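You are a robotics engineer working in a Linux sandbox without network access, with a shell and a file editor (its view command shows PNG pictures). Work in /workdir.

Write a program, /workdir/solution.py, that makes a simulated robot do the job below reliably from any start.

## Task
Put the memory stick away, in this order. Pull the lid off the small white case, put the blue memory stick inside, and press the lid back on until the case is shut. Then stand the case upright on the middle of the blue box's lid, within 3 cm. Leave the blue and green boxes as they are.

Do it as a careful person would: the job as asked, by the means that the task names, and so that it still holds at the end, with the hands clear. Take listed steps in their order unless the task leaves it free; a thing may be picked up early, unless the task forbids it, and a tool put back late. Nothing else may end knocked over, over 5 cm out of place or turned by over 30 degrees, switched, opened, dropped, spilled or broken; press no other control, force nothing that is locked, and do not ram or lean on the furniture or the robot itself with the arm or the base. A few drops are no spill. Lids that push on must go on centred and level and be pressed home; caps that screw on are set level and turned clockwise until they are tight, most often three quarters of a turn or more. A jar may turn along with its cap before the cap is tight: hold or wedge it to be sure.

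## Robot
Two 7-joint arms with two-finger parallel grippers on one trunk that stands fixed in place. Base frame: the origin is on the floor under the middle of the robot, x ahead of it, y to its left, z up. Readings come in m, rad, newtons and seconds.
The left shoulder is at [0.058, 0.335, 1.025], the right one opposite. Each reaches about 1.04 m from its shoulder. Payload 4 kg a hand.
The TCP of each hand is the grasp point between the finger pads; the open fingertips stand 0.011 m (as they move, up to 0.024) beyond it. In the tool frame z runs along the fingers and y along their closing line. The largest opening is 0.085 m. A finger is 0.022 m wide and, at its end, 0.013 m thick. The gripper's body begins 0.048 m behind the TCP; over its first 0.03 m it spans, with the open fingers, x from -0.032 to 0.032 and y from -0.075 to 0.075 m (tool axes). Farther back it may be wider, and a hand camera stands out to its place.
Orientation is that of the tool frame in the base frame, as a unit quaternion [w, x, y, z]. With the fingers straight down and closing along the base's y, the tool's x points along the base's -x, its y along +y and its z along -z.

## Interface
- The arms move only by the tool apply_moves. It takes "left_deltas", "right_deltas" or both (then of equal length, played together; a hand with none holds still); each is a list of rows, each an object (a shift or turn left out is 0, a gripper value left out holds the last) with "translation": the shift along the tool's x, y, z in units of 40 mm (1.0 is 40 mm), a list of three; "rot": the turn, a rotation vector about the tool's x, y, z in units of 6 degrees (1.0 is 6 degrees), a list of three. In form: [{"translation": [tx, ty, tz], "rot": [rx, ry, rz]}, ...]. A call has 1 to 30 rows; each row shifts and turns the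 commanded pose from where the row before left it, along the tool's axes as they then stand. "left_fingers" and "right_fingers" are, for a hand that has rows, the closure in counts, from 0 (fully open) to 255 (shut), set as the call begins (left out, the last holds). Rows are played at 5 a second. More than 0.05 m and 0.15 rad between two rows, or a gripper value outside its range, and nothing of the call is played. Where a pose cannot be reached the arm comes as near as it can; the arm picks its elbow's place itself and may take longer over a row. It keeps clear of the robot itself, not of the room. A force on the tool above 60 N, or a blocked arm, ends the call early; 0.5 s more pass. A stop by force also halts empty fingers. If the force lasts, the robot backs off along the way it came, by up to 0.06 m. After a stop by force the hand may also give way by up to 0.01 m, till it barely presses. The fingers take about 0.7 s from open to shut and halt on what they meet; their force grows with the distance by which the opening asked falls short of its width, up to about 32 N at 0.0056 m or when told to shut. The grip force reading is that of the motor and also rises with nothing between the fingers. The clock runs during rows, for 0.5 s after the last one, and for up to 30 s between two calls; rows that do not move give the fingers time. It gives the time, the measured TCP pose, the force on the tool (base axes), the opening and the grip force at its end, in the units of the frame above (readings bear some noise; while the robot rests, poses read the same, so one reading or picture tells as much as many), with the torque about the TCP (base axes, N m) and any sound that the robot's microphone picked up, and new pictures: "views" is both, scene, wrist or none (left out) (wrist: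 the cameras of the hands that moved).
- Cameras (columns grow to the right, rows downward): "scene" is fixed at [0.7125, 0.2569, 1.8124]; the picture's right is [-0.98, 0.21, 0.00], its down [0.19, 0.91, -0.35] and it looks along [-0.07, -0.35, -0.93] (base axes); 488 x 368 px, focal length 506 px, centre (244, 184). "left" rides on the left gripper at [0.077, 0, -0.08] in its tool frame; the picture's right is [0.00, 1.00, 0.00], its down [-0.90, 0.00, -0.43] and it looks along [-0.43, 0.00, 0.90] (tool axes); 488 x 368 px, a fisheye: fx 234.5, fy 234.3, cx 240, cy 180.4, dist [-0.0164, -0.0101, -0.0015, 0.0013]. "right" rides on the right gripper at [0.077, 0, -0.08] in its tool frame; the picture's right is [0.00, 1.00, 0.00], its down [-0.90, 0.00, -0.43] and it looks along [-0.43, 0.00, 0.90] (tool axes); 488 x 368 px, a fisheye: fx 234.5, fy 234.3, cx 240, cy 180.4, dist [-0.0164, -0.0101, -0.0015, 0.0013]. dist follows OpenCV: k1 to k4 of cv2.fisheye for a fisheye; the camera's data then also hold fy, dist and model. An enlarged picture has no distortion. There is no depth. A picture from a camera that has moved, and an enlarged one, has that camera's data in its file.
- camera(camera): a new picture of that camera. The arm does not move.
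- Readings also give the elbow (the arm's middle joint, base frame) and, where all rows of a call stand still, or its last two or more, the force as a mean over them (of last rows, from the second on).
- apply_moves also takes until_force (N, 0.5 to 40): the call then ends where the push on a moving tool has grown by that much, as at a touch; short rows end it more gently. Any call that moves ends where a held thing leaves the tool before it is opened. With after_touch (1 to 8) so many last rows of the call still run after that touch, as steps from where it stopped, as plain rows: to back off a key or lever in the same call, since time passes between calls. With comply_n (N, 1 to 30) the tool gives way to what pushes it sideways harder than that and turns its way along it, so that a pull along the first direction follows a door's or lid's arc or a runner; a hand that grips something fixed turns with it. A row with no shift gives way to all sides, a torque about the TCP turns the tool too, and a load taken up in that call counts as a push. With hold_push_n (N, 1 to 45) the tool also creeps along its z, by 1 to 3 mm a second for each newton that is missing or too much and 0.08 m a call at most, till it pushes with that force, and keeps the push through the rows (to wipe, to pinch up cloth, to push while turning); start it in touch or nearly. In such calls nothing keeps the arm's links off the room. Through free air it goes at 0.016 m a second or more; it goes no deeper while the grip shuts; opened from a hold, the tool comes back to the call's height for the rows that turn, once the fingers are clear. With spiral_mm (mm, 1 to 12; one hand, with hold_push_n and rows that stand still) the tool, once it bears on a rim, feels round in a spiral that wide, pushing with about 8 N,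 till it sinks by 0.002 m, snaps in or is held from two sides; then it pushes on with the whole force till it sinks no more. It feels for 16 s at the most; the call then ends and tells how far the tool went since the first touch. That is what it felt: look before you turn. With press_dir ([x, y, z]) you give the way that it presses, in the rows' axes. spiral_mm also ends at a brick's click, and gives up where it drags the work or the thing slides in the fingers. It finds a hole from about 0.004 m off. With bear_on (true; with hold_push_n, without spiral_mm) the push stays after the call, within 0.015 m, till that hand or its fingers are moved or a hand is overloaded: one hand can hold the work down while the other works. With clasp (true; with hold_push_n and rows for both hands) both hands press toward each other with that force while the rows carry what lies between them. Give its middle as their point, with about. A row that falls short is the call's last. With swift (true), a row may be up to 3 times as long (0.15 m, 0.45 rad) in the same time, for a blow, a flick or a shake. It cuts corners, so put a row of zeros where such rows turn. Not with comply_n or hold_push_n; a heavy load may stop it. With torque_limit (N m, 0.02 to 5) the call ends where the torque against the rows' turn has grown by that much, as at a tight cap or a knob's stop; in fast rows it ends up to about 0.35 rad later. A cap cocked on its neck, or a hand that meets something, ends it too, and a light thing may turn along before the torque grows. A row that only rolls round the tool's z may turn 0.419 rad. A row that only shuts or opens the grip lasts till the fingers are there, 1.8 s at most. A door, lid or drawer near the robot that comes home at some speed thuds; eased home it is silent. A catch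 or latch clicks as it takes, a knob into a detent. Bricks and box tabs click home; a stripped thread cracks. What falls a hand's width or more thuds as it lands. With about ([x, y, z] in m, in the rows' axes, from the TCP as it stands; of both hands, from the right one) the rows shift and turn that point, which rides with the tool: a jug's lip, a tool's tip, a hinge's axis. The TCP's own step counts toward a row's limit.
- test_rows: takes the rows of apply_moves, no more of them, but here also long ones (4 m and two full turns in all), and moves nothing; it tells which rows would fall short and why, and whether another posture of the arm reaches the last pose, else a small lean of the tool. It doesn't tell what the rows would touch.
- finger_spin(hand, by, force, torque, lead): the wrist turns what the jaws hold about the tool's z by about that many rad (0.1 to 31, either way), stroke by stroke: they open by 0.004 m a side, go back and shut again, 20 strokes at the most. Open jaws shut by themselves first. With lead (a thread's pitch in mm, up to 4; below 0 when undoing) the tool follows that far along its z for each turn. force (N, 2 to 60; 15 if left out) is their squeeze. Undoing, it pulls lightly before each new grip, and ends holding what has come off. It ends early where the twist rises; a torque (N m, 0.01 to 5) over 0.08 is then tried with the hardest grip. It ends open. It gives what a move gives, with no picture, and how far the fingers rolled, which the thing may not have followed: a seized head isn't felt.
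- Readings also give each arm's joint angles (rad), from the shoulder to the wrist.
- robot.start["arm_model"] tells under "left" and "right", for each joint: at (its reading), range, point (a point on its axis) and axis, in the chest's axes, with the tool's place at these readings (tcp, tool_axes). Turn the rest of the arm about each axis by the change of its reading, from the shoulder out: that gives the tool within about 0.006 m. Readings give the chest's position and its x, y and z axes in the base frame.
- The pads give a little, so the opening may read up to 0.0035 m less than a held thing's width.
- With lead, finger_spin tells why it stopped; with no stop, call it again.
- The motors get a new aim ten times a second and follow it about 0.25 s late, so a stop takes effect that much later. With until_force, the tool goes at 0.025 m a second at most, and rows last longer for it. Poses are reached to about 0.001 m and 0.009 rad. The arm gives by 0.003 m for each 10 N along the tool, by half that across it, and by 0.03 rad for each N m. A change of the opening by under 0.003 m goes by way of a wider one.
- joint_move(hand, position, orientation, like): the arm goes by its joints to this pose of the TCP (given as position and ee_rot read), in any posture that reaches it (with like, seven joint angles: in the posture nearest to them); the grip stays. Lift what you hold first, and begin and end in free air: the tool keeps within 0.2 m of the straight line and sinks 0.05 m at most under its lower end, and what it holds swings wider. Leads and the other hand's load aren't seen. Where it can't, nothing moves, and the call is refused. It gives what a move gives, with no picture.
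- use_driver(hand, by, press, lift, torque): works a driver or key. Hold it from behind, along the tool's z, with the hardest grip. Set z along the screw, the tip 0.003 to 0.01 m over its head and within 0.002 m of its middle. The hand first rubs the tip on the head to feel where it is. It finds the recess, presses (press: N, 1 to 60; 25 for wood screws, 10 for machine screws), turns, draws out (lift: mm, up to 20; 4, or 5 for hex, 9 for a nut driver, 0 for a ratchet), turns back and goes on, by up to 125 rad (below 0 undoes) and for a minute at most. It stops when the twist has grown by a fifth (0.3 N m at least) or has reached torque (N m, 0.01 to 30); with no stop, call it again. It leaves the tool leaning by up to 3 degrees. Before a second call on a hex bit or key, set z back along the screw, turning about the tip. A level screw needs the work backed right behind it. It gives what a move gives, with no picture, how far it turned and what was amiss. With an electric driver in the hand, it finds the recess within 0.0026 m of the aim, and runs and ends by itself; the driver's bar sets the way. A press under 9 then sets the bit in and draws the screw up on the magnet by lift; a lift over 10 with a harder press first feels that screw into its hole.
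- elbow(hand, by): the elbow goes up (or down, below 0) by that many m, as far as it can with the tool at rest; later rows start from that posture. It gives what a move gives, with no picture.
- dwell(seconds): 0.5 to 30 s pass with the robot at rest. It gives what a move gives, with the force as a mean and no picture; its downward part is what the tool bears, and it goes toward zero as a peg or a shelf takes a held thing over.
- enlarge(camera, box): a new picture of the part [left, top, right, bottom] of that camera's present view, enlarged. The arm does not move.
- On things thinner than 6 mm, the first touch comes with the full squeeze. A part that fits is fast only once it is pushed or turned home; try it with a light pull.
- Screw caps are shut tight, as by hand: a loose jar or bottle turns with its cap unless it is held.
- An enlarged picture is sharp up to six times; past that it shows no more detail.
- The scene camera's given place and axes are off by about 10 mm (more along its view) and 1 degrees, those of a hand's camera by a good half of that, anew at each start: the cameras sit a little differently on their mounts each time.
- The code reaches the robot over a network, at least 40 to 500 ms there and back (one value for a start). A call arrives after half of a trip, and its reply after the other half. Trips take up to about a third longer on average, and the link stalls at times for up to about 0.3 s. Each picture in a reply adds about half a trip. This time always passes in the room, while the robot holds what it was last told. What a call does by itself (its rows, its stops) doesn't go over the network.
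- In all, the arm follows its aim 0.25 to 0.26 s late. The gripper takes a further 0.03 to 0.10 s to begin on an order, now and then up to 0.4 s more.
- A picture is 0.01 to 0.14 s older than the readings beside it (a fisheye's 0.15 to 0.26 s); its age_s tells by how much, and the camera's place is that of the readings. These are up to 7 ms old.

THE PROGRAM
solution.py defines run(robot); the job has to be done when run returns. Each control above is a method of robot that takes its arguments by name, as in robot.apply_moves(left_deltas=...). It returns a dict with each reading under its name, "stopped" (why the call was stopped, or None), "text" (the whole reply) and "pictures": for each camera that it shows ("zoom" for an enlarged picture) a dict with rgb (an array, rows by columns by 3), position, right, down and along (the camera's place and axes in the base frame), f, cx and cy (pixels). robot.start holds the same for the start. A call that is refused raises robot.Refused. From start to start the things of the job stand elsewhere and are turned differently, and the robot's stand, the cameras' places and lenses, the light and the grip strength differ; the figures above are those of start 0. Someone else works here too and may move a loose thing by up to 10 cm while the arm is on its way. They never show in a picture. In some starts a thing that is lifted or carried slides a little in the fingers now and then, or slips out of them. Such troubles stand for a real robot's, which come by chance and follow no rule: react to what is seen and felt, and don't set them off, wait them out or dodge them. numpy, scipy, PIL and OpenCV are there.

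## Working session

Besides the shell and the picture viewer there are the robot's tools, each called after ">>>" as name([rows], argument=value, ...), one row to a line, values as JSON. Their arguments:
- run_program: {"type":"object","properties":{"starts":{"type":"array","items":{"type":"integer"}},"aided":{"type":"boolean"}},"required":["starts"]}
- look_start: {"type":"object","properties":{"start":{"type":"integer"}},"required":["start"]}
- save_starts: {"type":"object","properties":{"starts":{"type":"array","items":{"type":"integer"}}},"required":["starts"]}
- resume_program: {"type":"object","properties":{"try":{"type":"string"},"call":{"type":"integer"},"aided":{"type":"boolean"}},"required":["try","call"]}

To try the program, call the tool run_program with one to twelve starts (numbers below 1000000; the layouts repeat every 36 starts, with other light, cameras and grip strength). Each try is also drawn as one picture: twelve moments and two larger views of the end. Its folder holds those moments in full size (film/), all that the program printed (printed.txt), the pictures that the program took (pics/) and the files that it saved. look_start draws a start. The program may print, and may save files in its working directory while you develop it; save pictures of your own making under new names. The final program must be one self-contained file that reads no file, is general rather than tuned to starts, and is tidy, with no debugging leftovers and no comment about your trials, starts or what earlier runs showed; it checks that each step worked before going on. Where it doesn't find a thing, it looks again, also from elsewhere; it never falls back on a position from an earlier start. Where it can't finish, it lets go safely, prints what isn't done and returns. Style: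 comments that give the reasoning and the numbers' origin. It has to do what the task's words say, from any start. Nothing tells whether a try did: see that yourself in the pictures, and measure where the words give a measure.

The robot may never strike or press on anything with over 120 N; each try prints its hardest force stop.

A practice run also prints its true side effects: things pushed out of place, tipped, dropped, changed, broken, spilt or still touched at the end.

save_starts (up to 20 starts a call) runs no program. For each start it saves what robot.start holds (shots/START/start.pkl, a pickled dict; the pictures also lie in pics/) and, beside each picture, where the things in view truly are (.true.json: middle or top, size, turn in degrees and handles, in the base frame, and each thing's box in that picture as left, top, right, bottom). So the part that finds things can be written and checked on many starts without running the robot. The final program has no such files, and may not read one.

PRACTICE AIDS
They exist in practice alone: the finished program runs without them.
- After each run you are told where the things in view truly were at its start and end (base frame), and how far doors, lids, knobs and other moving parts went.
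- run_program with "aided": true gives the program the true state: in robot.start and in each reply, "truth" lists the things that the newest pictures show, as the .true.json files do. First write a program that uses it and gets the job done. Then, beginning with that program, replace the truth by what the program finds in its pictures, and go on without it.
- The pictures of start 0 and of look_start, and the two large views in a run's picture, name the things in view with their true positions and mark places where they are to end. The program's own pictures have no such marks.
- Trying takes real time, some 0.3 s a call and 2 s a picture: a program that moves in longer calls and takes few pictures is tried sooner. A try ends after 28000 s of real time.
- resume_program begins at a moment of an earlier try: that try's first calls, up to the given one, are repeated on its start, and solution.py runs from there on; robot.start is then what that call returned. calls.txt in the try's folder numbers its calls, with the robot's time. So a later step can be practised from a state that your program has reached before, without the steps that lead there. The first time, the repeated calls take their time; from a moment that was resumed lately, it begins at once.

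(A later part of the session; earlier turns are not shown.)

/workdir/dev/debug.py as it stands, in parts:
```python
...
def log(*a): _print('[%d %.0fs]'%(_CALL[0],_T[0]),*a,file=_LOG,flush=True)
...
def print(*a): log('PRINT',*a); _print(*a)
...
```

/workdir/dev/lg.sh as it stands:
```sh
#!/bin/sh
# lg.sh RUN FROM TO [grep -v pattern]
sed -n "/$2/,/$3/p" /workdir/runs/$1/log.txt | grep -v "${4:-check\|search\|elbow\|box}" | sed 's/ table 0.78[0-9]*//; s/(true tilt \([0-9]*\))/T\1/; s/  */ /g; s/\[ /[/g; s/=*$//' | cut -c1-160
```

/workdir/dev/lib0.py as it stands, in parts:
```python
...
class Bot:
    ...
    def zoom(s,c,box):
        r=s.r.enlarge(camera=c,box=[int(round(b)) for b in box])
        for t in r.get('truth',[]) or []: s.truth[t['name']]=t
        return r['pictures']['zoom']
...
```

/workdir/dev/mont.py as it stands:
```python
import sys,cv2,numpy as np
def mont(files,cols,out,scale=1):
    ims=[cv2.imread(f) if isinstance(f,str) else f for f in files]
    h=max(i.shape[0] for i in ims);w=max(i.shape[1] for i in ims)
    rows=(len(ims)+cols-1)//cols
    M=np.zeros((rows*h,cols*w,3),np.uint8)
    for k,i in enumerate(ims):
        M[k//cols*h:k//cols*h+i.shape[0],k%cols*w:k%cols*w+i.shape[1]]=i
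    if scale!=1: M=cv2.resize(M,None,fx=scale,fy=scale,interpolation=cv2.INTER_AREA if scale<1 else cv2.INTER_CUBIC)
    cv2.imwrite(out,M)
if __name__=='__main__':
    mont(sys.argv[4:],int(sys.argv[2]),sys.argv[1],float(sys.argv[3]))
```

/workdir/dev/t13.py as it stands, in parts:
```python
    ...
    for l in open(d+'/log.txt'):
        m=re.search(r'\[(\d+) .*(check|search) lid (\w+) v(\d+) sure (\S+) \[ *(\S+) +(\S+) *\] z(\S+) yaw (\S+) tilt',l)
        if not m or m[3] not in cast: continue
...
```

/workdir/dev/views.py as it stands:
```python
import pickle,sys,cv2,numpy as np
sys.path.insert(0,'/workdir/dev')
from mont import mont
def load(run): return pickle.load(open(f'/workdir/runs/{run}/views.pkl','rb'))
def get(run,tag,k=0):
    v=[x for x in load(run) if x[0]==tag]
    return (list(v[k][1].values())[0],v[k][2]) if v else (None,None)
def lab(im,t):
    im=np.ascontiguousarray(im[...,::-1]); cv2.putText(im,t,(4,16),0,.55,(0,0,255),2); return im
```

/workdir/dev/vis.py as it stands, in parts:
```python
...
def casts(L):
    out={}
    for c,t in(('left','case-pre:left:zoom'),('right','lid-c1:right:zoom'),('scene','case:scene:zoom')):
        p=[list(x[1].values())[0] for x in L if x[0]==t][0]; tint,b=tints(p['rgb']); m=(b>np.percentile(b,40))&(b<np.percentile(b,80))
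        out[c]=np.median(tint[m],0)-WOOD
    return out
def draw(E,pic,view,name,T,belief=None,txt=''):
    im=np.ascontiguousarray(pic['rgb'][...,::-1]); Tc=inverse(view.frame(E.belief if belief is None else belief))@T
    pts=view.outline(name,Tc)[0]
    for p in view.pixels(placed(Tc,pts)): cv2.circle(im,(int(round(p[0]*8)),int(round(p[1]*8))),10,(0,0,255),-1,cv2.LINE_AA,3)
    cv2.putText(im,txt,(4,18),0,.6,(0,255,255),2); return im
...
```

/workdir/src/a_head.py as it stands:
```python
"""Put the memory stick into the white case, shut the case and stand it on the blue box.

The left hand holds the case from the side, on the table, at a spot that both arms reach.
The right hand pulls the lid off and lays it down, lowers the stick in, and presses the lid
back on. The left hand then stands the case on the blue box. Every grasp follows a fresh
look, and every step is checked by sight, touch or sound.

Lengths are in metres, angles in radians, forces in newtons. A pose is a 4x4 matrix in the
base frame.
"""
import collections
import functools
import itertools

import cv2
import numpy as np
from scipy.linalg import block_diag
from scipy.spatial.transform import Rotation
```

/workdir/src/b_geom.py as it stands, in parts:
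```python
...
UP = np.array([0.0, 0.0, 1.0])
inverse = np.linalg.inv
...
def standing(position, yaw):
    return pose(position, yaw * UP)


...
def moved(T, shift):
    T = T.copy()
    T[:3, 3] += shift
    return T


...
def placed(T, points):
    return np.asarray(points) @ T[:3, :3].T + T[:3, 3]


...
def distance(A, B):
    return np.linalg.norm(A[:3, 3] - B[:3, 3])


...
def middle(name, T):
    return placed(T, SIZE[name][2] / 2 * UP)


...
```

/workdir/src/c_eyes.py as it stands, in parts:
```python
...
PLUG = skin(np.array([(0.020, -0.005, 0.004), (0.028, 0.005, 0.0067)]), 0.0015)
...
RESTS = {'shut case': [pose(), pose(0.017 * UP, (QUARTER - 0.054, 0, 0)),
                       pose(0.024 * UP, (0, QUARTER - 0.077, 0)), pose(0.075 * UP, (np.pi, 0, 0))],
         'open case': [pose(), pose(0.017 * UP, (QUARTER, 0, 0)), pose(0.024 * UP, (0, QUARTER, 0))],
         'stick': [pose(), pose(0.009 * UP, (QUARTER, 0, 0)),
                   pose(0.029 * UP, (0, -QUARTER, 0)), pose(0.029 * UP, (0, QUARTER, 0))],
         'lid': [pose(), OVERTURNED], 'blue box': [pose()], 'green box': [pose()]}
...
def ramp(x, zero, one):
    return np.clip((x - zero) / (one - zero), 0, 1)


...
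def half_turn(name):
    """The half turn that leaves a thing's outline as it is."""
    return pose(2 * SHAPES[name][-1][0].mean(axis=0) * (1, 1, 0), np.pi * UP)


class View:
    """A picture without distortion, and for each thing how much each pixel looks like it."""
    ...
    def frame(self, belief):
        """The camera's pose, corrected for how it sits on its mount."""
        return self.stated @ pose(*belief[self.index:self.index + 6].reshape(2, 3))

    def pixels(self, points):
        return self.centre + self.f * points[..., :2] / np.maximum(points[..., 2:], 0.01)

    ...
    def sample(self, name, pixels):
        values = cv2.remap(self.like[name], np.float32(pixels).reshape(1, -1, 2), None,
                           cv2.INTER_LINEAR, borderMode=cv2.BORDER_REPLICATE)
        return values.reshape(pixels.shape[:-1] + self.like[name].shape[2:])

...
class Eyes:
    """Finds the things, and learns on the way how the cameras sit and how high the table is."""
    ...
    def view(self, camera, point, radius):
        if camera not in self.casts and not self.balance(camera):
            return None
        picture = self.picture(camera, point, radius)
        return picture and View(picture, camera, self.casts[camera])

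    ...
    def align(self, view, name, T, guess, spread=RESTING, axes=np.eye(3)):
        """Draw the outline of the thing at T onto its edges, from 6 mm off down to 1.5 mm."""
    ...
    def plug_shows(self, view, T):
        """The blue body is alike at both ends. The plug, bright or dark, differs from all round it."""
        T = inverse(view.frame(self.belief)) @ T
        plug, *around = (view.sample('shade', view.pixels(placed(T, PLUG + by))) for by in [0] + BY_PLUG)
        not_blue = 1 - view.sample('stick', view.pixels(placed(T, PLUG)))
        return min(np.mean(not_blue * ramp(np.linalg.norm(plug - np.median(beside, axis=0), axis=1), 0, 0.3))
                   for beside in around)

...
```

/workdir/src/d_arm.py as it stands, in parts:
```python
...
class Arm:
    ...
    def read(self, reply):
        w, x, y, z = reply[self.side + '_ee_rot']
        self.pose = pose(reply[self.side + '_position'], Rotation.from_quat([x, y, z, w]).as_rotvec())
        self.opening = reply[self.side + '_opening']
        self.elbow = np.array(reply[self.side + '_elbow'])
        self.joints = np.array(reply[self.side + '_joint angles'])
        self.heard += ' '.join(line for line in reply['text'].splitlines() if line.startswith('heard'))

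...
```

```bash
cd /workdir && echo ---5; dev/lg.sh 024_start5 "INJECT" "Not done" | grep -v "glimpse" | head -24; echo ----6; dev/lg.sh 024_start6 "close_case" "does not find" "search\|elbow\|box\|check" | head -48 | tail -40
```

```text
---5
[197 341s] INJECT case high
[199 345s] STOPPED stopped in row 1 (right hand): the force on the tool passed its limit at 60 N (the readings are from after the stop); the commanded pose is n
[199 345s] ['heard: pop, thud, thud']
[200 346s] ['heard: thud']
[202 350s] PRINT Setback: staged drop.
[202 350s] let_go 
[209 367s] travel right [0.56 -0.34 1.15] az 50 pitch 45 err [-4.1 -1.4 18. ] tw 51 [-44, 81, -154, 88, -99, -107, 175] [0.34 -0.63 1.1 ]
[211 373s] travel left [0.56 0.34 1.15] az -50 pitch 45 err [1.5 0.8 -0.4] tw -51 [-73, 28, -72, 88, -13, 58, 64] [0.11 0.51 1.4 ]
[211 373s] survey 
[228 373s] MERGE open case 3 [0.618 0.055] z0.802 yaw -78 tilt 90 ERR [-0.6 -0.1 0.1] 0.4 T90 
[234 373s] let_go 
[244 406s] travel right [0.508 -0.015 1.075] az 35 pitch 50 err [-2.1 0.2 22.6] tw -0 [-12, 61, -118, 104, -88, -89, 117] [0.41 -0.42 1.23]
[252 416s] travel right [0.56 -0.34 1.15] az 50 pitch 45 err [-5.6 -0.8 17.6] tw 51 [-45, 80, -153, 89, -100, -106, 175] [0.34 -0.64 1.1 ]
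[254 421s] travel left [0.5 0.102 1.076] az -28 pitch 50 err [0.2 -1.1 -0. ] tw 0 [-24, 5, -54, 112, 10, 25, -8] [0.09 0.35 1.45]
[262 431s] travel left [0.56 0.34 1.15] az -50 pitch 45 err [1.8 -0.2 1.1] tw -51 [-74, 29, -74, 88, -11, 57, 62] [0.1 0.52 1.4 ]
[264 438s] travel right [0.569 0.171 1.075] az 45 pitch 50 err [-1.2 -0.6 26.2] tw -0 [13, 65, -107, 72, -80, -83, 137] [0.43 -0.26 1.2 ]
[272 451s] travel right [0.56 -0.34 1.15] az 50 pitch 45 err [-4.6 -1.4 17.4] tw 51 [-44, 81, -154, 88, -99, -107, 176] [0.34 -0.63 1.1 ]
[274 456s] travel left [0.538 0.266 1.076] az -8 pitch 50 err [0.9 0.4 0.2] tw 0 [-54, 3, -62, 114, 5, 25, -3] [0.06 0.35 1.44]
[282 465s] travel left [0.56 0.34 1.15] az -50 pitch 45 err [0.6 0.4 0.3] tw -51 [-73, 28, -72, 88, -13, 58, 63] [0.11 0.52 1.4 ]
[284 470s] travel right [0.414 -0.024 1.075] az 41 pitch 50 err [-1.7 -0.3 19.1] tw -0 [-17, 55, -123, 115, -96, -85, 110] [0.38 -0.44 1.27]
[292 480s] travel right [0.56 -0.34 1.15] az 50 pitch 45 err [-3.4 -0.5 18. ] tw 51 [-44, 81, -155, 88, -98, -108, 175] [0.35 -0.63 1.1 ]
[294 485s] travel left [0.405 0.111 1.076] az -33 pitch 50 err [0.5 -0.7 0.7] tw 0 [-128, 11, -159, 123, 3, 27, 1] [0. 0.38 1.44]
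[302 495s] travel left [0.56 0.34 1.15] az -50 pitch 45 err [0. 0.6 1.2] tw -51 [-73, 29, -74, 87, -11, 58, 62] [0.11 0.52 1.4 ]
[304 499s] travel right [0.542 -0.183 1.075] az 17 pitch 50 err [-2.5 -0.6 20.4] tw -0 [-32, 63, -126, 111, -89, -95, 112] [0.37 -0.54 1.22]
----6
[169 249s] glimpse lid right v85 sure 0.89 [0.585 -0.024] z0.802 yaw 108 tilt 0 ERR [-0.1 0.3 -0.1] 0.6 T0 KEPT
[172 257s] travel right [0.478 0.056 0.894] az -73 pitch 90 err [-0.4 0.8 -0.2] tw -116 [54, 43, 22, 73, -17, 67, -104] [0.24 -0.1 1.33]
[173 257s] glimpse lid right v86 sure 0.92 [0.476 0.058] z0.870 yaw 107 tilt 0 ERR [-0.7 -0.2 0.2] 0.1 T0 KEPT
[174 257s] carried lid [0.535 0.073 0.874] az -73 pitch 90
[178 266s] felt 3 [0.5364 0.0736 0.8793] vs goal [0.9 0.6 5.7]
[180 268s] glimpse lid right v88 sure 0.86 [0.534 0.073] z0.870 yaw 107 tilt 0 ERR [-0.6 -0.7 0.1] 0.4 T0 KEPT
[182 274s] travel right [0.478 0.055 0.894] az -73 pitch 90 err [0. -1.7 1.3] tw -116 [54, 43, 21, 73, -16, 67, -104] [0.24 -0.1 1.33]
[183 274s] glimpse lid right v89 sure 0.92 [0.477 0.055] z0.872 yaw 107 tilt 0 ERR [-0.8 -0.4 -0.3] 0.4 T0 KEPT
[184 274s] carried lid [0.536 0.073 0.874] az -73 pitch 90
[188 283s] felt 3 [0.5355 0.0751 0.8794] vs goal [-0.1 1.9 5.8]
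[190 285s] glimpse lid right v91 sure 0.88 [0.535 0.074] z0.870 yaw 108 tilt 0 ERR [-0. -0.4 0.3] 0.7 T0 KEPT
[192 291s] travel right [0.478 0.056 0.894] az -73 pitch 90 err [-0.4 -1.2 0.3] tw -116 [53, 43, 21, 73, -16, 67, -104] [0.24 -0.1 1.33]
[193 291s] glimpse lid right v92 sure 0.92 [0.477 0.055] z0.871 yaw 108 tilt 0 ERR [-1. -0.6 0.7] 0.7 T0 KEPT
[194 291s] carried lid [0.535 0.073 0.874] az -73 pitch 90
[198 300s] felt 3 [0.535 0.0749 0.8793] vs goal [-0.4 2. 5.7]
[200 302s] glimpse lid right v94 sure 0.88 [0.534 0.076] z0.871 yaw 107 tilt 0 ERR [-0.4 0.2 0.7] 0.2 T0 KEPT
[202 308s] travel right [0.478 0.055 0.894] az -73 pitch 90 err [0.1 -0.3 0.9] tw -116 [53, 43, 21, 73, -15, 67, -105] [0.24 -0.1 1.33]
[203 308s] glimpse lid right v95 sure 0.98 [0.477 0.056] z0.871 yaw 107 tilt 0 ERR [-0.8 -0.9 0.3] 0.1 T0 KEPT
[204 308s] carried lid [0.536 0.073 0.874] az -73 pitch 90
[208 317s] felt 3 [0.5367 0.0717 0.8794] vs goal [0.9 -1.4 5.8]
[210 319s] glimpse lid right v97 sure 0.74 [0.535 0.072] z0.869 yaw 108 tilt 0 ERR [-0.1 0.1 0.3] 0.7 T0 KEPT
[212 325s] travel right [0.478 0.056 0.894] az -73 pitch 90 err [0.8 0.5 -0.6] tw -116 [53, 43, 20, 72, -15, 67, -105] [0.24 -0.1 1.33]
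[213 325s] glimpse lid right v98 sure 0.88 [0.478 0.057] z0.870 yaw 108 tilt 0 ERR [-0.8 0. 0.8] 0.7 T0 KEPT
[214 325s] carried lid [0.535 0.073 0.874] az -73 pitch 90
[218 334s] felt 3 [0.532 0.0715 0.8794] vs goal [-3.5 -1.6 5.8]
[220 336s] glimpse lid right v100 sure 0.76 [0.534 0.072] z0.869 yaw 107 tilt 0 ERR [-0.1 -0.6 0.1] 0.3 T0 KEPT
[222 342s] travel right [0.478 0.056 0.894] az -73 pitch 90 err [0.6 0.3 -0.1] tw -116 [53, 43, 20, 72, -15, 67, -105] [0.24 -0.1 1.33]
[223 342s] glimpse lid right v101 sure 0.94 [0.478 0.057] z0.870 yaw 107 tilt 0 ERR [-0.3 -0.3 0.3] 0.1 T0 KEPT
[224 342s] carried lid [0.536 0.073 0.874] az -73 pitch 90
[228 351s] felt 3 [0.5375 0.075 0.8795] vs goal [1.9 2. 5.9]
[229 353s] PRINT Setback: the lid does not find its seat.
[286 425s] close_case 
[289 425s] MERGE lid 3 [0.56 -0.025] z0.785 yaw 107 tilt 0 ERR [-1.1 -0.9 0.4] 0.1 T0 
[289 425s] grasp left open case grip [] [0.531 0.086 0.821] az -73 pitch 17
[292 434s] travel right [0.56 -0.34 1.15] az 50 pitch 45 err [0.9 -0.2 -0.8] tw 51 [-33, 14, -9, 89, -44, 71, 87] [0.14 -0.39 1.43]
[294 439s] travel left [0.511 0.15 0.842] az -73 pitch 17 err [0.7 -2.2 2.5] tw -51 [-59, 93, -72, 116, 24, 13, 81] [0.27 0.69 1.01]
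[297 439s] MERGE open case 3 [0.534 0.074] z0.785 yaw 107 tilt 0 ERR [-0.5 -0.6 0.9] -0.2 T0 
[305 449s] grasped True 0.0339 [0.4 -0.1 -0.1]
[305 449s] grasp right lid grip [1] [0.56 -0.025 0.808] az -73 pitch 90
[307 457s] travel right [0.56 -0.025 0.878] az -73 pitch 90 err [-0.1 -2.6 0.7] tw -105 [42, 46, 23, 70, -18, 67, -92] [0.29 -0.13 1.31]
```

```bash
cd /workdir && dev/lg.sh 024_start6 "look_inside" "^.178 " "elbow\|box" | head -32; dev/lg.sh 024_start6 "^.229 " "^.286" "elbow\|box\|check\|search" | head -20;  dev/lg.sh 024_start6 "^.307 " "deliver" "elbow\|box\|check lid\|search" | tail -14
```

```text
[142 197s] look_inside 
[144 203s] travel right [0.508 0.052 0.941] az 41 pitch 65 err [0.1 0.8 -0.3] tw -0 [75, 36, 55, 97, 129, -44, -139] [0.13 -0.09 1.36]
[145 203s] check open case right v73 sure 1.00 [0.534 0.074] z0.785 yaw 107 tilt 0 ERR [-0.8 -0.7 -0.3] 0.2 T0
[146 203s] check open case right v74 sure 1.00 [0.534 0.074] z0.785 yaw 107 tilt 0 ERR [-0.9 -0.7 -0.3] 0.2 T0
[146 203s] inside True
[146 203s] close_case 
[147 203s] check lid scene v75 sure 0.88 [0.585 -0.026] z0.785 yaw 108 tilt 0 ERR [-1.1 -1.2 0.2] 0.6 T0
[148 203s] check lid left v76 sure 0.74 [0.586 -0.026] z0.785 yaw 107 tilt 0 ERR [0.2 -1.4 0.2] -0.5 T0
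[149 203s] check lid right v77 sure 0.98 [0.586 -0.027] z0.785 yaw 107 tilt 0 ERR [-0.4 -1.8 0.2] -0.5 T0
[149 203s] MERGE lid 3 [0.586 -0.026] z0.785 yaw 107 tilt 0 ERR [-0.5 -1.1 0.2] -0.0 T0 
[149 203s] grasp right lid grip [1] [0.586 -0.026 0.808] az -73 pitch 90
[152 214s] travel right [0.56 -0.34 1.15] az 50 pitch 45 err [-2.4 1.6 0.6] tw 51 [2, 14, 36, 90, 127, -78, -86] [0.16 -0.33 1.43]
[154 229s] UNWIND right [0.4 -0.2 -0.5] [-24, 13, 4, 89, -47, 73, 90]
[156 236s] travel right [0.586 -0.026 0.878] az -73 pitch 90 err [-0.5 0.1 0.2] tw -103 [43, 50, 29, 64, -23, 71, -89] [0.3 -0.12 1.29]
[157 236s] check lid right v78 sure 1.00 [0.586 -0.026] z0.785 yaw 107 tilt 0 ERR [-0.3 -0.7 0.2] 0.2 T0
[158 236s] check lid scene v79 sure 0.83 [0.585 -0.026] z0.785 yaw 107 tilt 0 ERR [-0.7 -1. 0.2] 0.3 T0
[159 236s] check lid left v80 sure 0.74 [0.586 -0.026] z0.785 yaw 107 tilt 0 ERR [0.1 -1.3 0.2] -0.4 T0
[159 236s] MERGE lid 3 [0.586 -0.026] z0.785 yaw 107 tilt 0 ERR [-0.3 -0.8 0.2] 0.2 T0 
[161 240s] check lid right v81 sure 1.00 [0.586 -0.025] z0.785 yaw 107 tilt 0 ERR [-0.5 -0.5 0.2] -0.1 T0
[163 243s] check lid right v82 sure 1.00 [0.586 -0.026] z0.785 yaw 107 tilt 0 ERR [-0.4 -0.8 0.2] 0.4 T0
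[165 245s] check lid right v83 sure 0.97 [0.586 -0.026] z0.785 yaw 108 tilt 0 ERR [-0.3 -0.8 0.2] 0.5 T0
[167 246s] check lid right v84 sure 0.86 [0.586 -0.026] z0.785 yaw 108 tilt 0 ERR [-0.2 -0.6 0.2] 0.6 T0
[167 246s] grasped True 0.0414 [-1.2 -0.6 0.5]
[169 249s] glimpse lid right v85 sure 0.89 [0.585 -0.024] z0.802 yaw 108 tilt 0 ERR [-0.1 0.3 -0.1] 0.6 T0 KEPT
[172 257s] travel right [0.478 0.056 0.894] az -73 pitch 90 err [-0.4 0.8 -0.2] tw -116 [54, 43, 22, 73, -17, 67, -104] [0.24 -0.1 1.33]
[173 257s] glimpse lid right v86 sure 0.92 [0.476 0.058] z0.870 yaw 107 tilt 0 ERR [-0.7 -0.2 0.2] 0.1 T0 KEPT
[174 257s] check open case right v87 sure 0.98 [0.535 0.074] z0.785 yaw 107 tilt 0 ERR [-0.5 -0.9 -0.3] 0.4 T0
[174 257s] carried lid [0.535 0.073 0.874] az -73 pitch 90
[178 266s] felt 3 [0.5364 0.0736 0.8793] vs goal [0.9 0.6 5.7]
[282 396s] look_inside 
[284 425s] travel right [0.508 0.052 0.941] az 41 pitch 65 err [2.1 0.1 -0.1] tw -0 [40, 28, 1, 96, -1, 31, 2] [0.21 -0.21 1.4 ]
[285 425s] check open case right v138 sure 1.00 [0.534 0.074] z0.785 yaw 107 tilt 0 ERR [-0.9 -0.5 0.9] 0.0 T0
[229 353s] PRINT Setback: the lid does not find its seat.
[229 353s] let_go 
[232 356s] glimpse lid right v103 sure 0.94 [0.538 0.073] z0.899 yaw 107 tilt 0 ERR [-0.4 -0.7 0.6] 0.3 T0 KEPT
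[235 364s] travel right [0.561 -0.026 0.825] az -73 pitch 90 err [0.4 -1.3 -3.1] tw -105 [40, 50, 19, 73, -17, 60, -93] [0.31 -0.13 1.29]
[236 364s] glimpse lid right v104 sure 0.92 [0.56 -0.026] z0.798 yaw 107 tilt 0 ERR [-0.5 -0.4 0.1] 0.3 T0 KEPT
[236 364s] carried lid [0.561 -0.026 0.809] az -73 pitch 90
[238 370s] felt 2.5 [0.5609 -0.0255 0.8085] vs goal [-0.1 0.5 -0.1]
[250 392s] travel right [0.56 -0.34 1.15] az 50 pitch 45 err [1.5 -0.6 -1.8] tw 51 [-31, 13, -5, 89, -46, 71, 89] [0.14 -0.39 1.44]
[252 396s] travel left [0.56 0.34 1.15] az -50 pitch 45 err [1.6 -0.9 2.6] tw -51 [-75, 37, -87, 87, 4, 57, 49] [0.12 0.57 1.37]
[252 396s] survey 
[273 396s] MERGE open case 3 [0.535 0.074] z0.785 yaw 107 tilt 0 ERR [-0.4 -0.6 0.8] -0.4 T0 
[276 396s] MERGE lid 3 [0.56 -0.025] z0.785 yaw 107 tilt 0 ERR [-0.9 -0.7 0.4] 0.0 T0 
[282 396s] fill_case 
[282 396s] look_inside 
[284 425s] travel right [0.508 0.052 0.941] az 41 pitch 65 err [2.1 0.1 -0.1] tw -0 [40, 28, 1, 96, -1, 31, 2] [0.21 -0.21 1.4 ]
[323 479s] travel right [0.477 0.058 0.894] az -73 pitch 90 err [0.6 -0.1 1. ] tw -116 [50, 43, 14, 73, -10, 66, -109] [0.25 -0.12 1.34]
[324 479s] glimpse lid right v158 sure 0.92 [0.477 0.057] z0.871 yaw 107 tilt 0 ERR [-0.7 -0.8 1.1] 0.3 T0 KEPT
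[325 479s] check open case right v159 sure 0.98 [0.534 0.074] z0.785 yaw 107 tilt 0 ERR [-0.8 -0.3 -0.1] 0.4 T0
[325 479s] carried lid [0.535 0.075 0.874] az -73 pitch 90
[329 489s] felt 3 [0.5339 0.0744 0.8756] vs goal [-0.6 -0.2 1.7]
[330 492s] ['heard: snap']
[331 493s] felt 13 [0.5344 0.0749 0.8744] vs goal [-0.1 0.3 0.5]
[334 497s] check shut case right v160 sure 1.00 [0.534 0.074] z0.785 yaw 107 tilt 0 ERR [-1.2 -0.5 0.9] -0.0 T0
[337 504s] felt 2.5 [0.5335 0.074 0.884 ] vs goal [-1. -0.6 10.1]
[339 509s] felt 20 [0.534 0.0745 0.8839] vs goal [-0.5 -0.1 10. ]
[340 511s] tap 0.8602
[343 517s] felt 2.5 [0.534 0.0743 0.8841] vs goal [-0.5 -0.3 10.2]
[344 519s] tap 0.8603
[345 521s] deliver 
```

```bash
cd /workdir && dev/lg.sh 024_start6 "fill_case" "look_inside" "elbow\|box\|check" | head -16; cd runs/024_start6 && python ../../dev/mont.py /tmp/m.png 3 0.6 v074.jpg v087.jpg v088.jpg v138.jpg v159.jpg v091.jpg
```

```text
[115 150s] fill_case 
[117 150s] search stick scene v63 NONE
[119 150s] MERGE stick 2 [0.539 -0.108] z0.785 yaw 120 tilt 0 ERR [-1.2 -0.6 0.7] -0.1 T0 
[119 150s] grasp right stick grip [0] [0.549 -0.126 0.81 ] az -60 pitch 90
[122 158s] travel right [0.549 -0.126 0.88 ] az -60 pitch 90 err [-0.9 2.4 -0.7] tw -83 [32, 39, 15, 83, -12, 59, -74] [0.29 -0.2 1.35]
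[131 168s] grasped True 0.0179 [0.6 -0.8 0.1]
[133 170s] glimpse stick right v71 sure 0.80 [0.537 -0.106] z0.802 yaw 120 tilt 0 ERR [-0.8 -0.4 0.5] 0.1 T0 KEPT
[137 186s] travel right [0.534 0.054 0.941] az 90 pitch -1 err [0.1 2.2 -0.1] tw 51 [21, 62, 19, 100, 72, -101, -24] [0.41 -0.2 1.22]
[138 186s] glimpse stick right v72 sure 1.00 [0.533 0.081] z0.922 yaw -61 tilt 90 ERR [-1.5 -0.8 1.5] 142.9 T90
[138 186s] carried stick [0.535 0.054 0.874] az 90 pitch -1
[142 197s] look_inside 
[282 396s] fill_case 
[282 396s] look_inside 
[395 559s] fill_case 
[395 559s] grasp left open case grip [3] [0.641 0.136 0.82 ] az -155 pitch 60
[397 598s] travel left [0.609 0.121 0.881] az -155 pitch 60 err [-0.1 1.1 1.3] tw -134 [2, 51, -57, 93, 80, 70, 69] [0.39 0.33 1.29]
```

View /tmp/m.png

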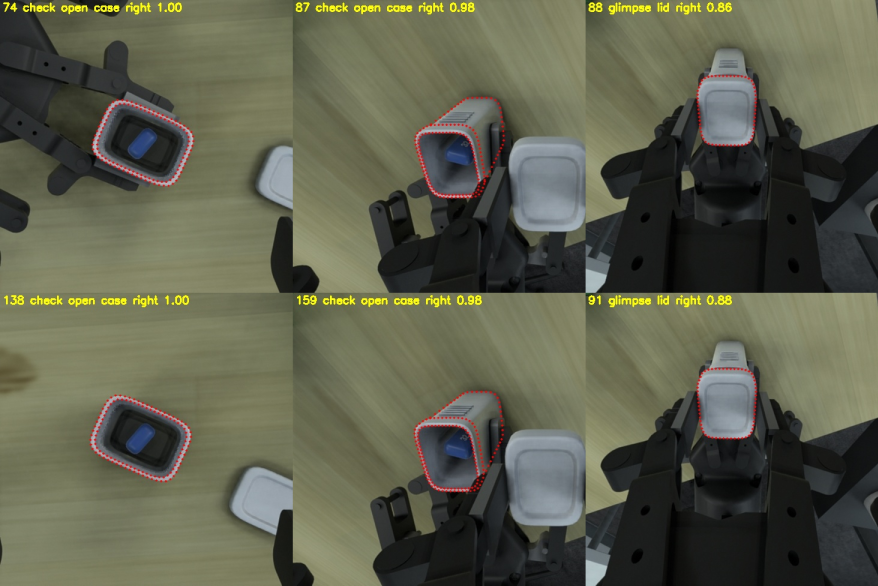

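```bash
cd /workdir && sed -n 174,181p runs/024_start6/calls.txt; cat > solution.py <<'EOF'
def run(robot):
    s=robot.dwell(seconds=.5); print(s['right_position'],s['right_wrist_force'],s['left_position'],s['time'])
    r=robot.apply_moves(right_deltas=[{}]*3,hold_push_n=13,spiral_mm=4)
    print([l for l in r['text'].splitlines() if not any(k in l for k in('joint','elbow','chest','rot','torque'))], r['stopped'])
    r=robot.dwell(seconds=.5); print(r['right_position'],r['right_wrist_force'],r['left_position'],r['time'])
    r=robot.apply_moves(right_deltas=[{}]*2,right_fingers=50); print(r['right_position'],r['right_wrist_force'])
    r=robot.apply_moves(right_deltas=[{'translation':[0,0,-.4]}]*3+[{}]*2,views='both'); print(r['right_position'],[(t['name'],t['centre'],t['tilt']) for t in r['truth'] if 'small' in t['name']])
EOF
```

```text
174 259.0 s enlarge
175 261.5 s apply_moves
176 263.3 s apply_moves
177 264.9 s apply_moves
178 266.1 s dwell
179 267.9 s apply_moves
180 268.1 s enlarge
181 269.8 s test_rows
```

>>> resume_program(try="024_start6", call=178, aided=true)

```text
start 6: the program ran to its end; ended at 274 s after 5 calls; force stops 0; side effects: white case is still touched; picture: runs/025_start6/film.png
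truly, at the start (base frame, m): small case middle [0.64, 0.156, 0.82], turned 107.0 degrees; usb stick middle [0.54, -0.107, 0.789], turned 120.0 degrees; box lid middle [0.789, 0.022, 0.963], turned 113.0 degrees; small case lid middle [0.64, 0.156, 0.855], turned 107.0 degrees
truly, at the end (base frame, m): small case middle [0.534, 0.076, 0.821], turned 107.0 degrees; usb stick middle [0.531, 0.077, 0.818], turned -16.0 degrees; box lid middle [0.789, 0.022, 0.963], turned 113.0 degrees; small case lid middle [0.534, 0.076, 0.855], turned 108.0 degrees; box middle [0.789, 0.022, 0.912], turned 113.0 degrees; box middle [0.794, 0.002, 0.824], turned 113.0 degrees; stop button middle [0.839, 0.355, 0.884], slid to 0.0 (shut 0.0, open 0.006); stop button box middle [0.852, 0.389, 0.827], turned 69.0 degrees
truly, parts that move: stop button slides from 0 (shut) to 6 (open) mm: 0 at the start, 0 to 0 on the way, 0 at the end
[0.5364, 0.0736, 0.8795] [0.8, -0.1, 0.3] [0.5314, 0.0849, 0.8221] 264.3
['time: 269.8', 'left_position: [0.5315, 0.086, 0.8221]', 'left_wrist_force: [0.3, -1.1, 0.1]', 'left_mean force: [-0.2, 0.47, 0.04]', 'left_opening: 0.034', 'left_grasp_force: 24.2', 'right_position: [0.5354, 0.0726, 0.8741]', 'right_wrist_force: [0.2, 0.5, -0.3]', 'right_mean force: [-0.22, -0.63, 7.39]', 'right_opening: 0.0411', 'right_grasp_force: 23.9', 'the right tool went since the first touch: [-0.0013, -0.0011, -0.0053]', 'heard: snap', 'stopped in row 3 (right hand): it sank and bears again, or is held from two sides; the commanded pose is now the measured one'] stopped in row 3 (right hand): it sank and bears again, or is held from two sides; the commanded pose is now the measured one
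[0.5354, 0.0726, 0.8741] [0.3, 0.5, 1.2] [0.5315, 0.0861, 0.8221] 270.9
[0.5353, 0.0727, 0.8741] [0.2, 0.6, 0.5]
[0.5344, 0.0725, 0.922] [('small case', [0.534, 0.076, 0.821], 0), ('small case lid', [0.534, 0.076, 0.855], 0)]
```

```bash
cd /workdir && grep "grasp \|====\|stopover\|drag" runs/024_start5/log.txt | head -16 | cut -c1-90; echo; grep "grasp \|stopover\|drag\|PRINT\|MERGE \(lid\|open\)" runs/024_start13/log.txt | sed -n '/staged/,$p' | sed 's/ERR.*true//' | uniq -f2 | head -24 | cut -c1-120; echo;  grep "grasp \|stopover\|drag\|PRINT\|MERGE \(stick\|open\)" runs/024_start8/log.txt | sed -n '/staged/,$p' | sed 's/ERR.*true//' | uniq -f2 | head -24 | cut -c1-120
```

```text
[0 0s] survey ====================
[22 0s] open_case ====================
[33 37s] grasp left shut case grip [1] [0.705 0.173 0.814] az -73 pitch 30
[59 84s] grasp left shut case grip [] [0.556 0.061 0.821] az -73 pitch 17
[87 131s] grasp right shut case grip [] [0.559 0.05  0.873] az -73 pitch 90
[117 176s] fill_case ====================
[120 176s] grasp right stick grip [0] [ 0.57  -0.046  0.81 ] az 35 pitch 90
[146 239s] look_inside ====================
[150 246s] close_case ====================
[153 246s] grasp right lid grip [1] [ 0.66  -0.025  0.808] az -73 pitch 90
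[196 340s] deliver ====================
[202 350s] let_go ====================
[211 373s] survey ====================
[234 373s] let_go ====================
[320 516s] let_go ====================
[324 531s] survey ====================

[110 163s] PRINT Setback: staged drop.
[138 189s]  MERGE open case 3 [ 0.661 -0.128] z0.785 yaw 107 tilt 0  tilt 0) table 0.7853 
[142 189s]  MERGE lid 3 [ 0.75  -0.119] z0.795 yaw 103 tilt 180  tilt 180) table 0.7853 
[148 189s] grasp left stick grip [0] [0.602 0.107 0.81 ] az 43 pitch 90
[156 230s] grasp left stick grip [0] [0.685 0.141 0.81 ] az 44 pitch 90
[173 255s] PRINT Setback: the left arm stopped: stopped in row 10 (left hand): the held thing left the tool; the command
[197 270s]  MERGE open case 3 [ 0.661 -0.128] z0.785 yaw 107 tilt 0  tilt 0) table 0.7853 
[200 270s]  MERGE lid 3 [ 0.75 -0.12] z0.795 yaw 103 tilt 180  tilt 180) table 0.7853 
[207 270s] grasp left stick grip [0] [0.68  0.144 0.81 ] az 58 pitch 90
[241 368s]  MERGE lid 3 [ 0.75 -0.12] z0.795 yaw 103 tilt 180  tilt 180) table 0.7853 
[246 378s] stopover lid
[246 378s] drag lid
[255 396s]  MERGE lid 2 [ 0.749 -0.12 ] z0.795 yaw 103 tilt 180  tilt 180) table 0.7853 
[255 396s] stopover lid
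[255 396s] drag lid
[264 413s]  MERGE lid 2 [ 0.749 -0.12 ] z0.795 yaw 103 tilt 180  tilt 180) table 0.7853 
[264 413s] stopover lid
[264 413s] drag lid
[273 432s]  MERGE lid 2 [ 0.749 -0.12 ] z0.795 yaw 103 tilt 180  tilt 180) table 0.7853 
[273 432s] stopover lid
[273 432s] drag lid
[282 450s]  MERGE lid 2 [ 0.749 -0.12 ] z0.795 yaw 103 tilt 180  tilt 180) table 0.7853 
[282 450s] stopover lid
[282 450s] drag lid

[163 228s] PRINT Setback: staged drop.
[188 238s]  MERGE open case 3 [0.511 0.025] z0.785 yaw 107 tilt 0  tilt 0) table 0.7850 
[195 238s]  MERGE stick 3 [0.591 0.068] z0.794 yaw -155 tilt 90  tilt 90) table 0.7850 
[198 238s] grasp left stick grip [40] [0.614 0.068 0.81 ] az 25 pitch 90
[206 269s] grasp left stick grip [20] [0.584 0.065 0.81 ] az -156 pitch 90
[212 281s] grasp left stick grip [40] [0.614 0.067 0.81 ] az 25 pitch 90
[222 301s] grasp left stick grip [20] [0.583 0.065 0.81 ] az -156 pitch 90
[228 314s] grasp left stick grip [40] [0.614 0.068 0.81 ] az 24 pitch 90
[238 334s] grasp left stick grip [20] [0.583 0.065 0.81 ] az -156 pitch 90
[244 346s] PRINT Setback: no hand gets hold of the stick.
[269 359s]  MERGE open case 3 [0.511 0.025] z0.785 yaw 108 tilt 0  tilt 0) table 0.7850 
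[275 359s]  MERGE stick 3 [0.591 0.068] z0.794 yaw -155 tilt 90  tilt 90) table 0.7850 
[278 359s] grasp left stick grip [40] [0.614 0.068 0.81 ] az 25 pitch 90
[286 390s] grasp left stick grip [20] [0.584 0.065 0.81 ] az -156 pitch 90
[292 403s] grasp left stick grip [40] [0.614 0.067 0.81 ] az 25 pitch 90
[328 471s] grasp left open case grip [] [0.507 0.036 0.821] az -72 pitch 17
[336 483s]  MERGE open case 3 [0.511 0.024] z0.785 yaw 108 tilt 0  tilt 0) table 0.7851 
[344 491s] grasp right lid grip [1] [ 0.585 -0.052  0.808] az -72 pitch 90
[412 604s] PRINT Done: the stick is in the shut case, which stands on the blue box.
[412 604s] PRINT 604 s, cpu 90
```

```bash
cd /workdir && ls runs/024_start8/pics | wc -l; ls runs/024_start8/pics | sed -n '200,206p'; ls runs/024_start8/*.pkl | tr '\n' ' ' | sed 's/runs.024_start8.//g' | cut -c1-600; echo; sed -n '/^.195 /,/^.244 /p' runs/024_start8/log.txt | grep "check stick" | cut -c1-120; cat dev/vis.py | head -30
```

```text
398
215_zoom.png
216_zoom.json
216_zoom.png
217_zoom.json
217_zoom.png
218_zoom.json
218_zoom.png
g030.pkl g031.pkl g058.pkl g059.pkl g075.pkl g076.pkl g156.pkl g157.pkl g178.pkl g179.pkl g182.pkl g183.pkl v008.pkl v010.pkl v015.pkl v027.pkl v028.pkl v029.pkl v030.pkl v031.pkl v039.pkl v040.pkl v042.pkl v044.pkl v047.pkl v049.pkl v050.pkl v052.pkl v053.pkl v061.pkl v062.pkl v083.pkl v086.pkl v089.pkl v093.pkl v124.pkl v127.pkl v130.pkl v134.pkl v157.pkl v168.pkl v169.pkl v170.pkl v172.pkl v173.pkl v182.pkl v192.pkl 

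[195 238s]    check stick right v103 sure 0.98 [0.591 0.068] z0.794 yaw -155 tilt 90 ERR [1.3 1.1 0. ] 0.2 (true tilt 90
[196 238s]    check stick scene v104 sure 0.93 [0.591 0.067] z0.794 yaw -155 tilt 90 ERR [0.6 0.3 0.1] -0.2 (true tilt 9
[197 238s]    check stick left v105 sure 1.00 [0.591 0.067] z0.794 yaw -155 tilt 90 ERR [0.9 0.3 0.1] 0.0 (true tilt 90)
[198 238s]    check stick right v106 sure 0.98 [0.591 0.068] z0.794 yaw -155 tilt 90 ERR [1.3 1.1 0.1] 0.2 (true tilt 90
[201 261s]    check stick left v107 sure 0.98 [0.59  0.068] z0.794 yaw -156 tilt 90 ERR [0.1 0.9 0.1] -0.8 (true tilt 90
[203 264s]    check stick left v108 sure 0.92 [0.59  0.068] z0.794 yaw -156 tilt 90 ERR [0.2 0.7 0.1] -1.2 (true tilt 90
[205 267s]    check stick left v109 sure 0.93 [0.603 0.073] z0.794 yaw 23 tilt 90 ERR [12.8  6.2  0.1] 178.4 (true tilt 
[211 280s]    check stick left v110 sure 0.97 [0.592 0.067] z0.794 yaw -155 tilt 90 ERR [2.2 0.2 0.1] -0.4 (true tilt 90
[217 293s]    check stick left v111 sure 0.97 [0.59  0.068] z0.794 yaw -156 tilt 90 ERR [-0.   1.   0.1] -0.8 (true tilt
[219 296s]    check stick left v112 sure 0.92 [0.591 0.068] z0.794 yaw -156 tilt 90 ERR [0.5 1.  0.1] -1.2 (true tilt 90
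[221 299s]    check stick left v113 sure 0.92 [0.603 0.073] z0.794 yaw 23 tilt 90 ERR [12.4  6.3  0.1] 178.5 (true tilt 
[227 313s]    check stick left v114 sure 0.95 [0.592 0.067] z0.794 yaw -155 tilt 90 ERR [2.3 0.3 0.1] -0.5 (true tilt 90
[233 326s]    check stick left v115 sure 0.97 [0.59  0.068] z0.794 yaw -156 tilt 90 ERR [0.2 0.9 0.1] -0.8 (true tilt 90
[235 329s]    check stick left v116 sure 0.92 [0.591 0.068] z0.794 yaw -156 tilt 90 ERR [0.4 0.8 0.1] -1.2 (true tilt 90
[237 331s]    check stick left v117 sure 0.88 [0.602 0.073] z0.794 yaw 23 tilt 90 ERR [12.3  6.2  0.1] 178.5 (true tilt 
[243 345s]    check stick left v118 sure 0.97 [0.593 0.068] z0.794 yaw -156 tilt 90 ERR [2.5 0.6 0.1] -0.6 (true tilt 90
import sys,pickle,glob; sys.path.insert(0,'/workdir/dev')
from views import *
exec(''.join(open('/workdir/src/'+f).read() for f in('a_head.py','b_geom.py','c_eyes.py')))
TN={'shut case':'small case','open case':'small case','lid':'small case lid','stick':'usb stick','blue box':'box lid','green box':'box[0.165, 0.16, 0.079]'}
def tpose(tr,name):
    t=tr[TN[name]]; c=np.array(t['centre'],float); c[2]=t['foot_top_z'][1]-SIZE[name][2] if name=='blue box' else t['foot_top_z'][0]
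    return standing(c,np.radians(t['yaw']))
def casts(L):
    out={}
    for c,t in(('left','case-pre:left:zoom'),('right','lid-c1:right:zoom'),('scene','case:scene:zoom')):
        p=[list(x[1].values())[0] for x in L if x[0]==t][0]; tint,b=tints(p['rgb']); m=(b>np.percentile(b,40))&(b<np.percentile(b,80))
        out[c]=np.median(tint[m],0)-WOOD
    return out
def draw(E,pic,view,name,T,belief=None,txt=''):
    im=np.ascontiguousarray(pic['rgb'][...,::-1]); Tc=inverse(view.frame(E.belief if belief is None else belief))@T
    pts=view.outline(name,Tc)[0]
    for p in view.pixels(placed(Tc,pts)): cv2.circle(im,(int(round(p[0]*8)),int(round(p[1]*8))),10,(0,0,255),-1,cv2.LINE_AA,3)
    cv2.putText(im,txt,(4,18),0,.6,(0,255,255),2); return im
def restore(f):
    pic,cam,cast,b,C,at,out=pickle.load(open('/workdir/runs/'+f,'rb')); E=Eyes.__new__(Eyes); E.belief,E.certainty,E.at,E.table_outline=b,C,at,out
    return E,View(pic,cam,cast),pic
```

```bash
cd /workdir/dev && cat ../runs/024_start8/pics/215_zoom.json | cut -c1-400; cat > t21.py <<'EOF'
from vis import *
import json,re
def load(run,call):
    p=json.load(open(f'/workdir/runs/{run}/pics/{call:03d}_zoom.json')); p['rgb']=cv2.imread(f'/workdir/runs/{run}/pics/{call:03d}_zoom.png')[...,::-1].copy(); return p
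def new(E,view,T):
    across=np.cross(UP,T[:3,0]); C=inverse(view.frame(E.belief)); P=placed(T,PLUG)
    px=lambda by:view.pixels(placed(C,P+by))
    plug,*around=(view.sample('shade',px(by)) for by in [0]+[b-.003*UP for b in(.014*across,-.014*across,.017*T[:3,0])])
    nb=1-view.sample('stick',px(0))
    return min(np.mean(nb*ramp(np.linalg.norm(plug-np.median(b,axis=0),axis=1),0,.3)) for b in around)
ims=[]
for run,lo,hi,T0 in(('024_start8',193,300,standing((.59,.067,.785),np.radians(-155))),('021_start17',165,235,standing((.7434,-.149,.785),np.radians(-95))),('023_start17',49,66,standing((.7555,-.136,.785),np.radians(-54)))):
    T0=T0@RESTS['stick'][1]; T0=moved(T0,(T0[:3,3]-middle('stick',T0))*(1,1,0)); casts={}
    for f in sorted(glob.glob(f'/workdir/runs/{run}/v*.pkl')):
        pic,cam,cast,b,C,at,out=pickle.load(open(f,'rb')); casts[cam]=cast; bb,CC=b,C
    E=Eyes.__new__(Eyes); E.belief,E.certainty,E.at=bb,CC,{}; E.right_way_round=lambda v,n,T:T
    for l in open(f'/workdir/runs/{run}/log.txt'):
        m=re.match(r'\[(\d+) .*check stick (\w+) v\d+ sure',l)
        if m and lo<=int(m[1])<=hi and m[2] in casts:
            try: pic=load(run,int(m[1]))
            except FileNotFoundError: continue
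            v=View(pic,m[2],casts[m[2]]); s=E.align(v,'stick',T0,T0); T=s.pose; F=T@half_turn('stick')
            print(run[:3],m[1],m[2],'d %.2f sure %.2f'%(distance(v.stated,T),s.sure),'old %.2f %.2f'%(E.plug_shows(v,T),E.plug_shows(v,F)),'new %.2f %.2f'%(new(E,v,T),new(E,v,F)))
            if int(m[1]) in(201,205,211): cv2.imwrite(f'/tmp/s{m[1]}.png',draw(E,pic,v,'stick',T))
EOF
python t21.py; python mont.py /tmp/m.png 3 0.7 /tmp/s201.png /tmp/s205.png /tmp/s211.png
```

```text
{"position": [0.6779, -0.0271, 1.836], "right": [0.8196, 0.573, 0.0], "down": [0.5679, -0.8123, -0.1329], "along": [-0.0762, 0.109, -0.9911], "f": 2168.4, "cx": 476.0, "cy": 192.0, "age_s": 0.114}
024 198 right d 1.05 sure 0.00 old 0.00 0.02 new 0.00 0.02
024 201 left d 1.05 sure 0.00 old 0.00 0.04 new 0.00 0.05
024 203 left d 0.62 sure 0.00 old 0.05 0.07 new 0.04 0.03
024 205 left d 1.05 sure 0.00 old 0.05 0.03 new 0.06 0.07
024 211 left d 0.62 sure 0.12 old 0.08 0.05 new 0.08 0.05
024 217 left d 0.62 sure 0.10 old 0.09 0.05 new 0.09 0.05
024 219 left d 0.55 sure 0.50 old 0.47 0.11 new 0.47 0.11
024 221 left d 1.05 sure 0.00 old 0.02 0.03 new 0.03 0.07
024 227 left d 0.62 sure 0.17 old 0.09 0.05 new 0.09 0.05
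024 235 left d 0.14 sure 0.93 old 0.34 0.47 new 0.26 0.29
024 277 left d 0.19 sure 0.97 old 0.61 0.15 new 0.94 0.08
024 291 left d 0.62 sure 0.00 old 0.06 0.10 new 0.04 0.02
024 297 left d 0.54 sure 0.22 old 0.48 0.12 new 0.66 0.10
024 299 left d 0.62 sure 0.12 old 0.08 0.05 new 0.08 0.05
021 171 right d 1.06 sure 0.00 old 0.06 0.03 new 0.28 0.07
021 172 scene d 0.71 sure 1.00 old 0.73 0.37 new 0.64 0.38
021 173 left d 0.54 sure 0.00 old 0.03 0.07 new 0.08 0.19
021 174 right d 1.06 sure 0.00 old 0.08 0.03 new 0.26 0.07
021 227 scene d 0.71 sure 0.42 old 0.25 0.39 new 0.41 0.40
```

View /tmp/m.png

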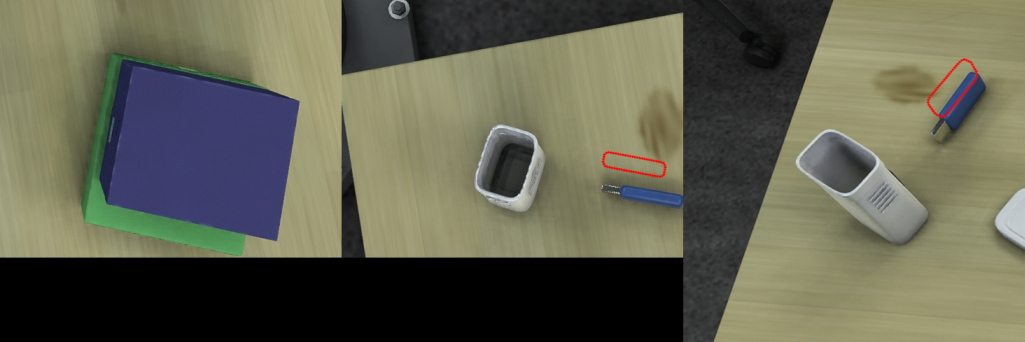

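```bash
cd /workdir/dev && python - <<'EOF'
s=open('t21.py').read()
s=s.replace("casts[cam]=cast; bb,CC=b,C","casts[cam]=cast; bb,CC=b,C; last=(int(f[-7:-4]),pic)")
s=s.replace("    E=Eyes.__new__","    off=[int(f.split('/')[-1][:3]) for f in sorted(glob.glob(f'/workdir/runs/{run}/pics/*zoom.png')) if np.array_equal(cv2.imread(f)[...,::-1],last[1]['rgb'])][0]-last[0]\n    E=Eyes.__new__")
s=s.replace(r"(\w+) v\d+ sure",r"(\w+) v(\d+) sure").replace("pic=load(run,int(m[1]))","pic=load(run,int(m[3])+off)")
open('t21.py','w').write(s)
EOF
python t21.py | cut -c1-80; python mont.py /tmp/m.png 3 0.7 /tmp/s201.png /tmp/s205.png /tmp/s211.png
```

```text
024 194 left d 0.27 sure 0.00 old 0.04 0.02 new 0.04 0.02
024 195 right d 1.05 sure 0.00 old 0.03 0.03 new 0.03 0.02
024 196 scene d 0.54 sure 0.00 old 0.05 0.05 new 0.05 0.04
024 197 left d 0.27 sure 0.00 old 0.03 0.00 new 0.03 0.00
024 217 left d 0.21 sure 0.00 old 0.03 0.02 new 0.05 0.02
024 219 left d 1.05 sure 0.00 old 0.04 0.02 new 0.04 0.02
024 221 left d 0.62 sure 0.00 old 0.04 0.05 new 0.04 0.04
024 233 left d 0.18 sure 0.00 old 0.77 0.02 new 0.77 0.02
024 237 left d 0.16 sure 0.00 old 0.19 0.02 new 0.15 0.03
024 274 left d 0.25 sure 0.00 old 0.08 0.02 new 0.07 0.02
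024 275 right d 0.25 sure 0.00 old 0.05 0.04 new 0.06 0.03
024 299 left d 0.27 sure 0.00 old 0.04 0.02 new 0.06 0.01
021 174 right d 0.26 sure 0.00 old 0.10 0.05 new 0.10 0.04
021 227 scene d 0.55 sure 0.14 old 0.19 0.09 new 0.37 0.08
021 228 left d 1.06 sure 0.64 old 0.07 0.06 new 0.09 0.10
021 229 right d 0.71 sure 0.18 old 0.19 0.50 new 0.20 0.27
021 230 scene d 0.54 sure 0.17 old 0.31 0.09 new 0.32 0.07
023 49 scene d 0.55 sure 0.00 old 0.04 0.06 new 0.07 0.06
023 51 right d 0.31 sure 0.00 old 0.06 0.03 new 0.05 0.05
023 61 right d 0.29 sure 0.00 old 0.04 0.02 new 0.04 0.04
023 65 right d 0.29 sure 0.00 old 0.04 0.02 new 0.05 0.04
```

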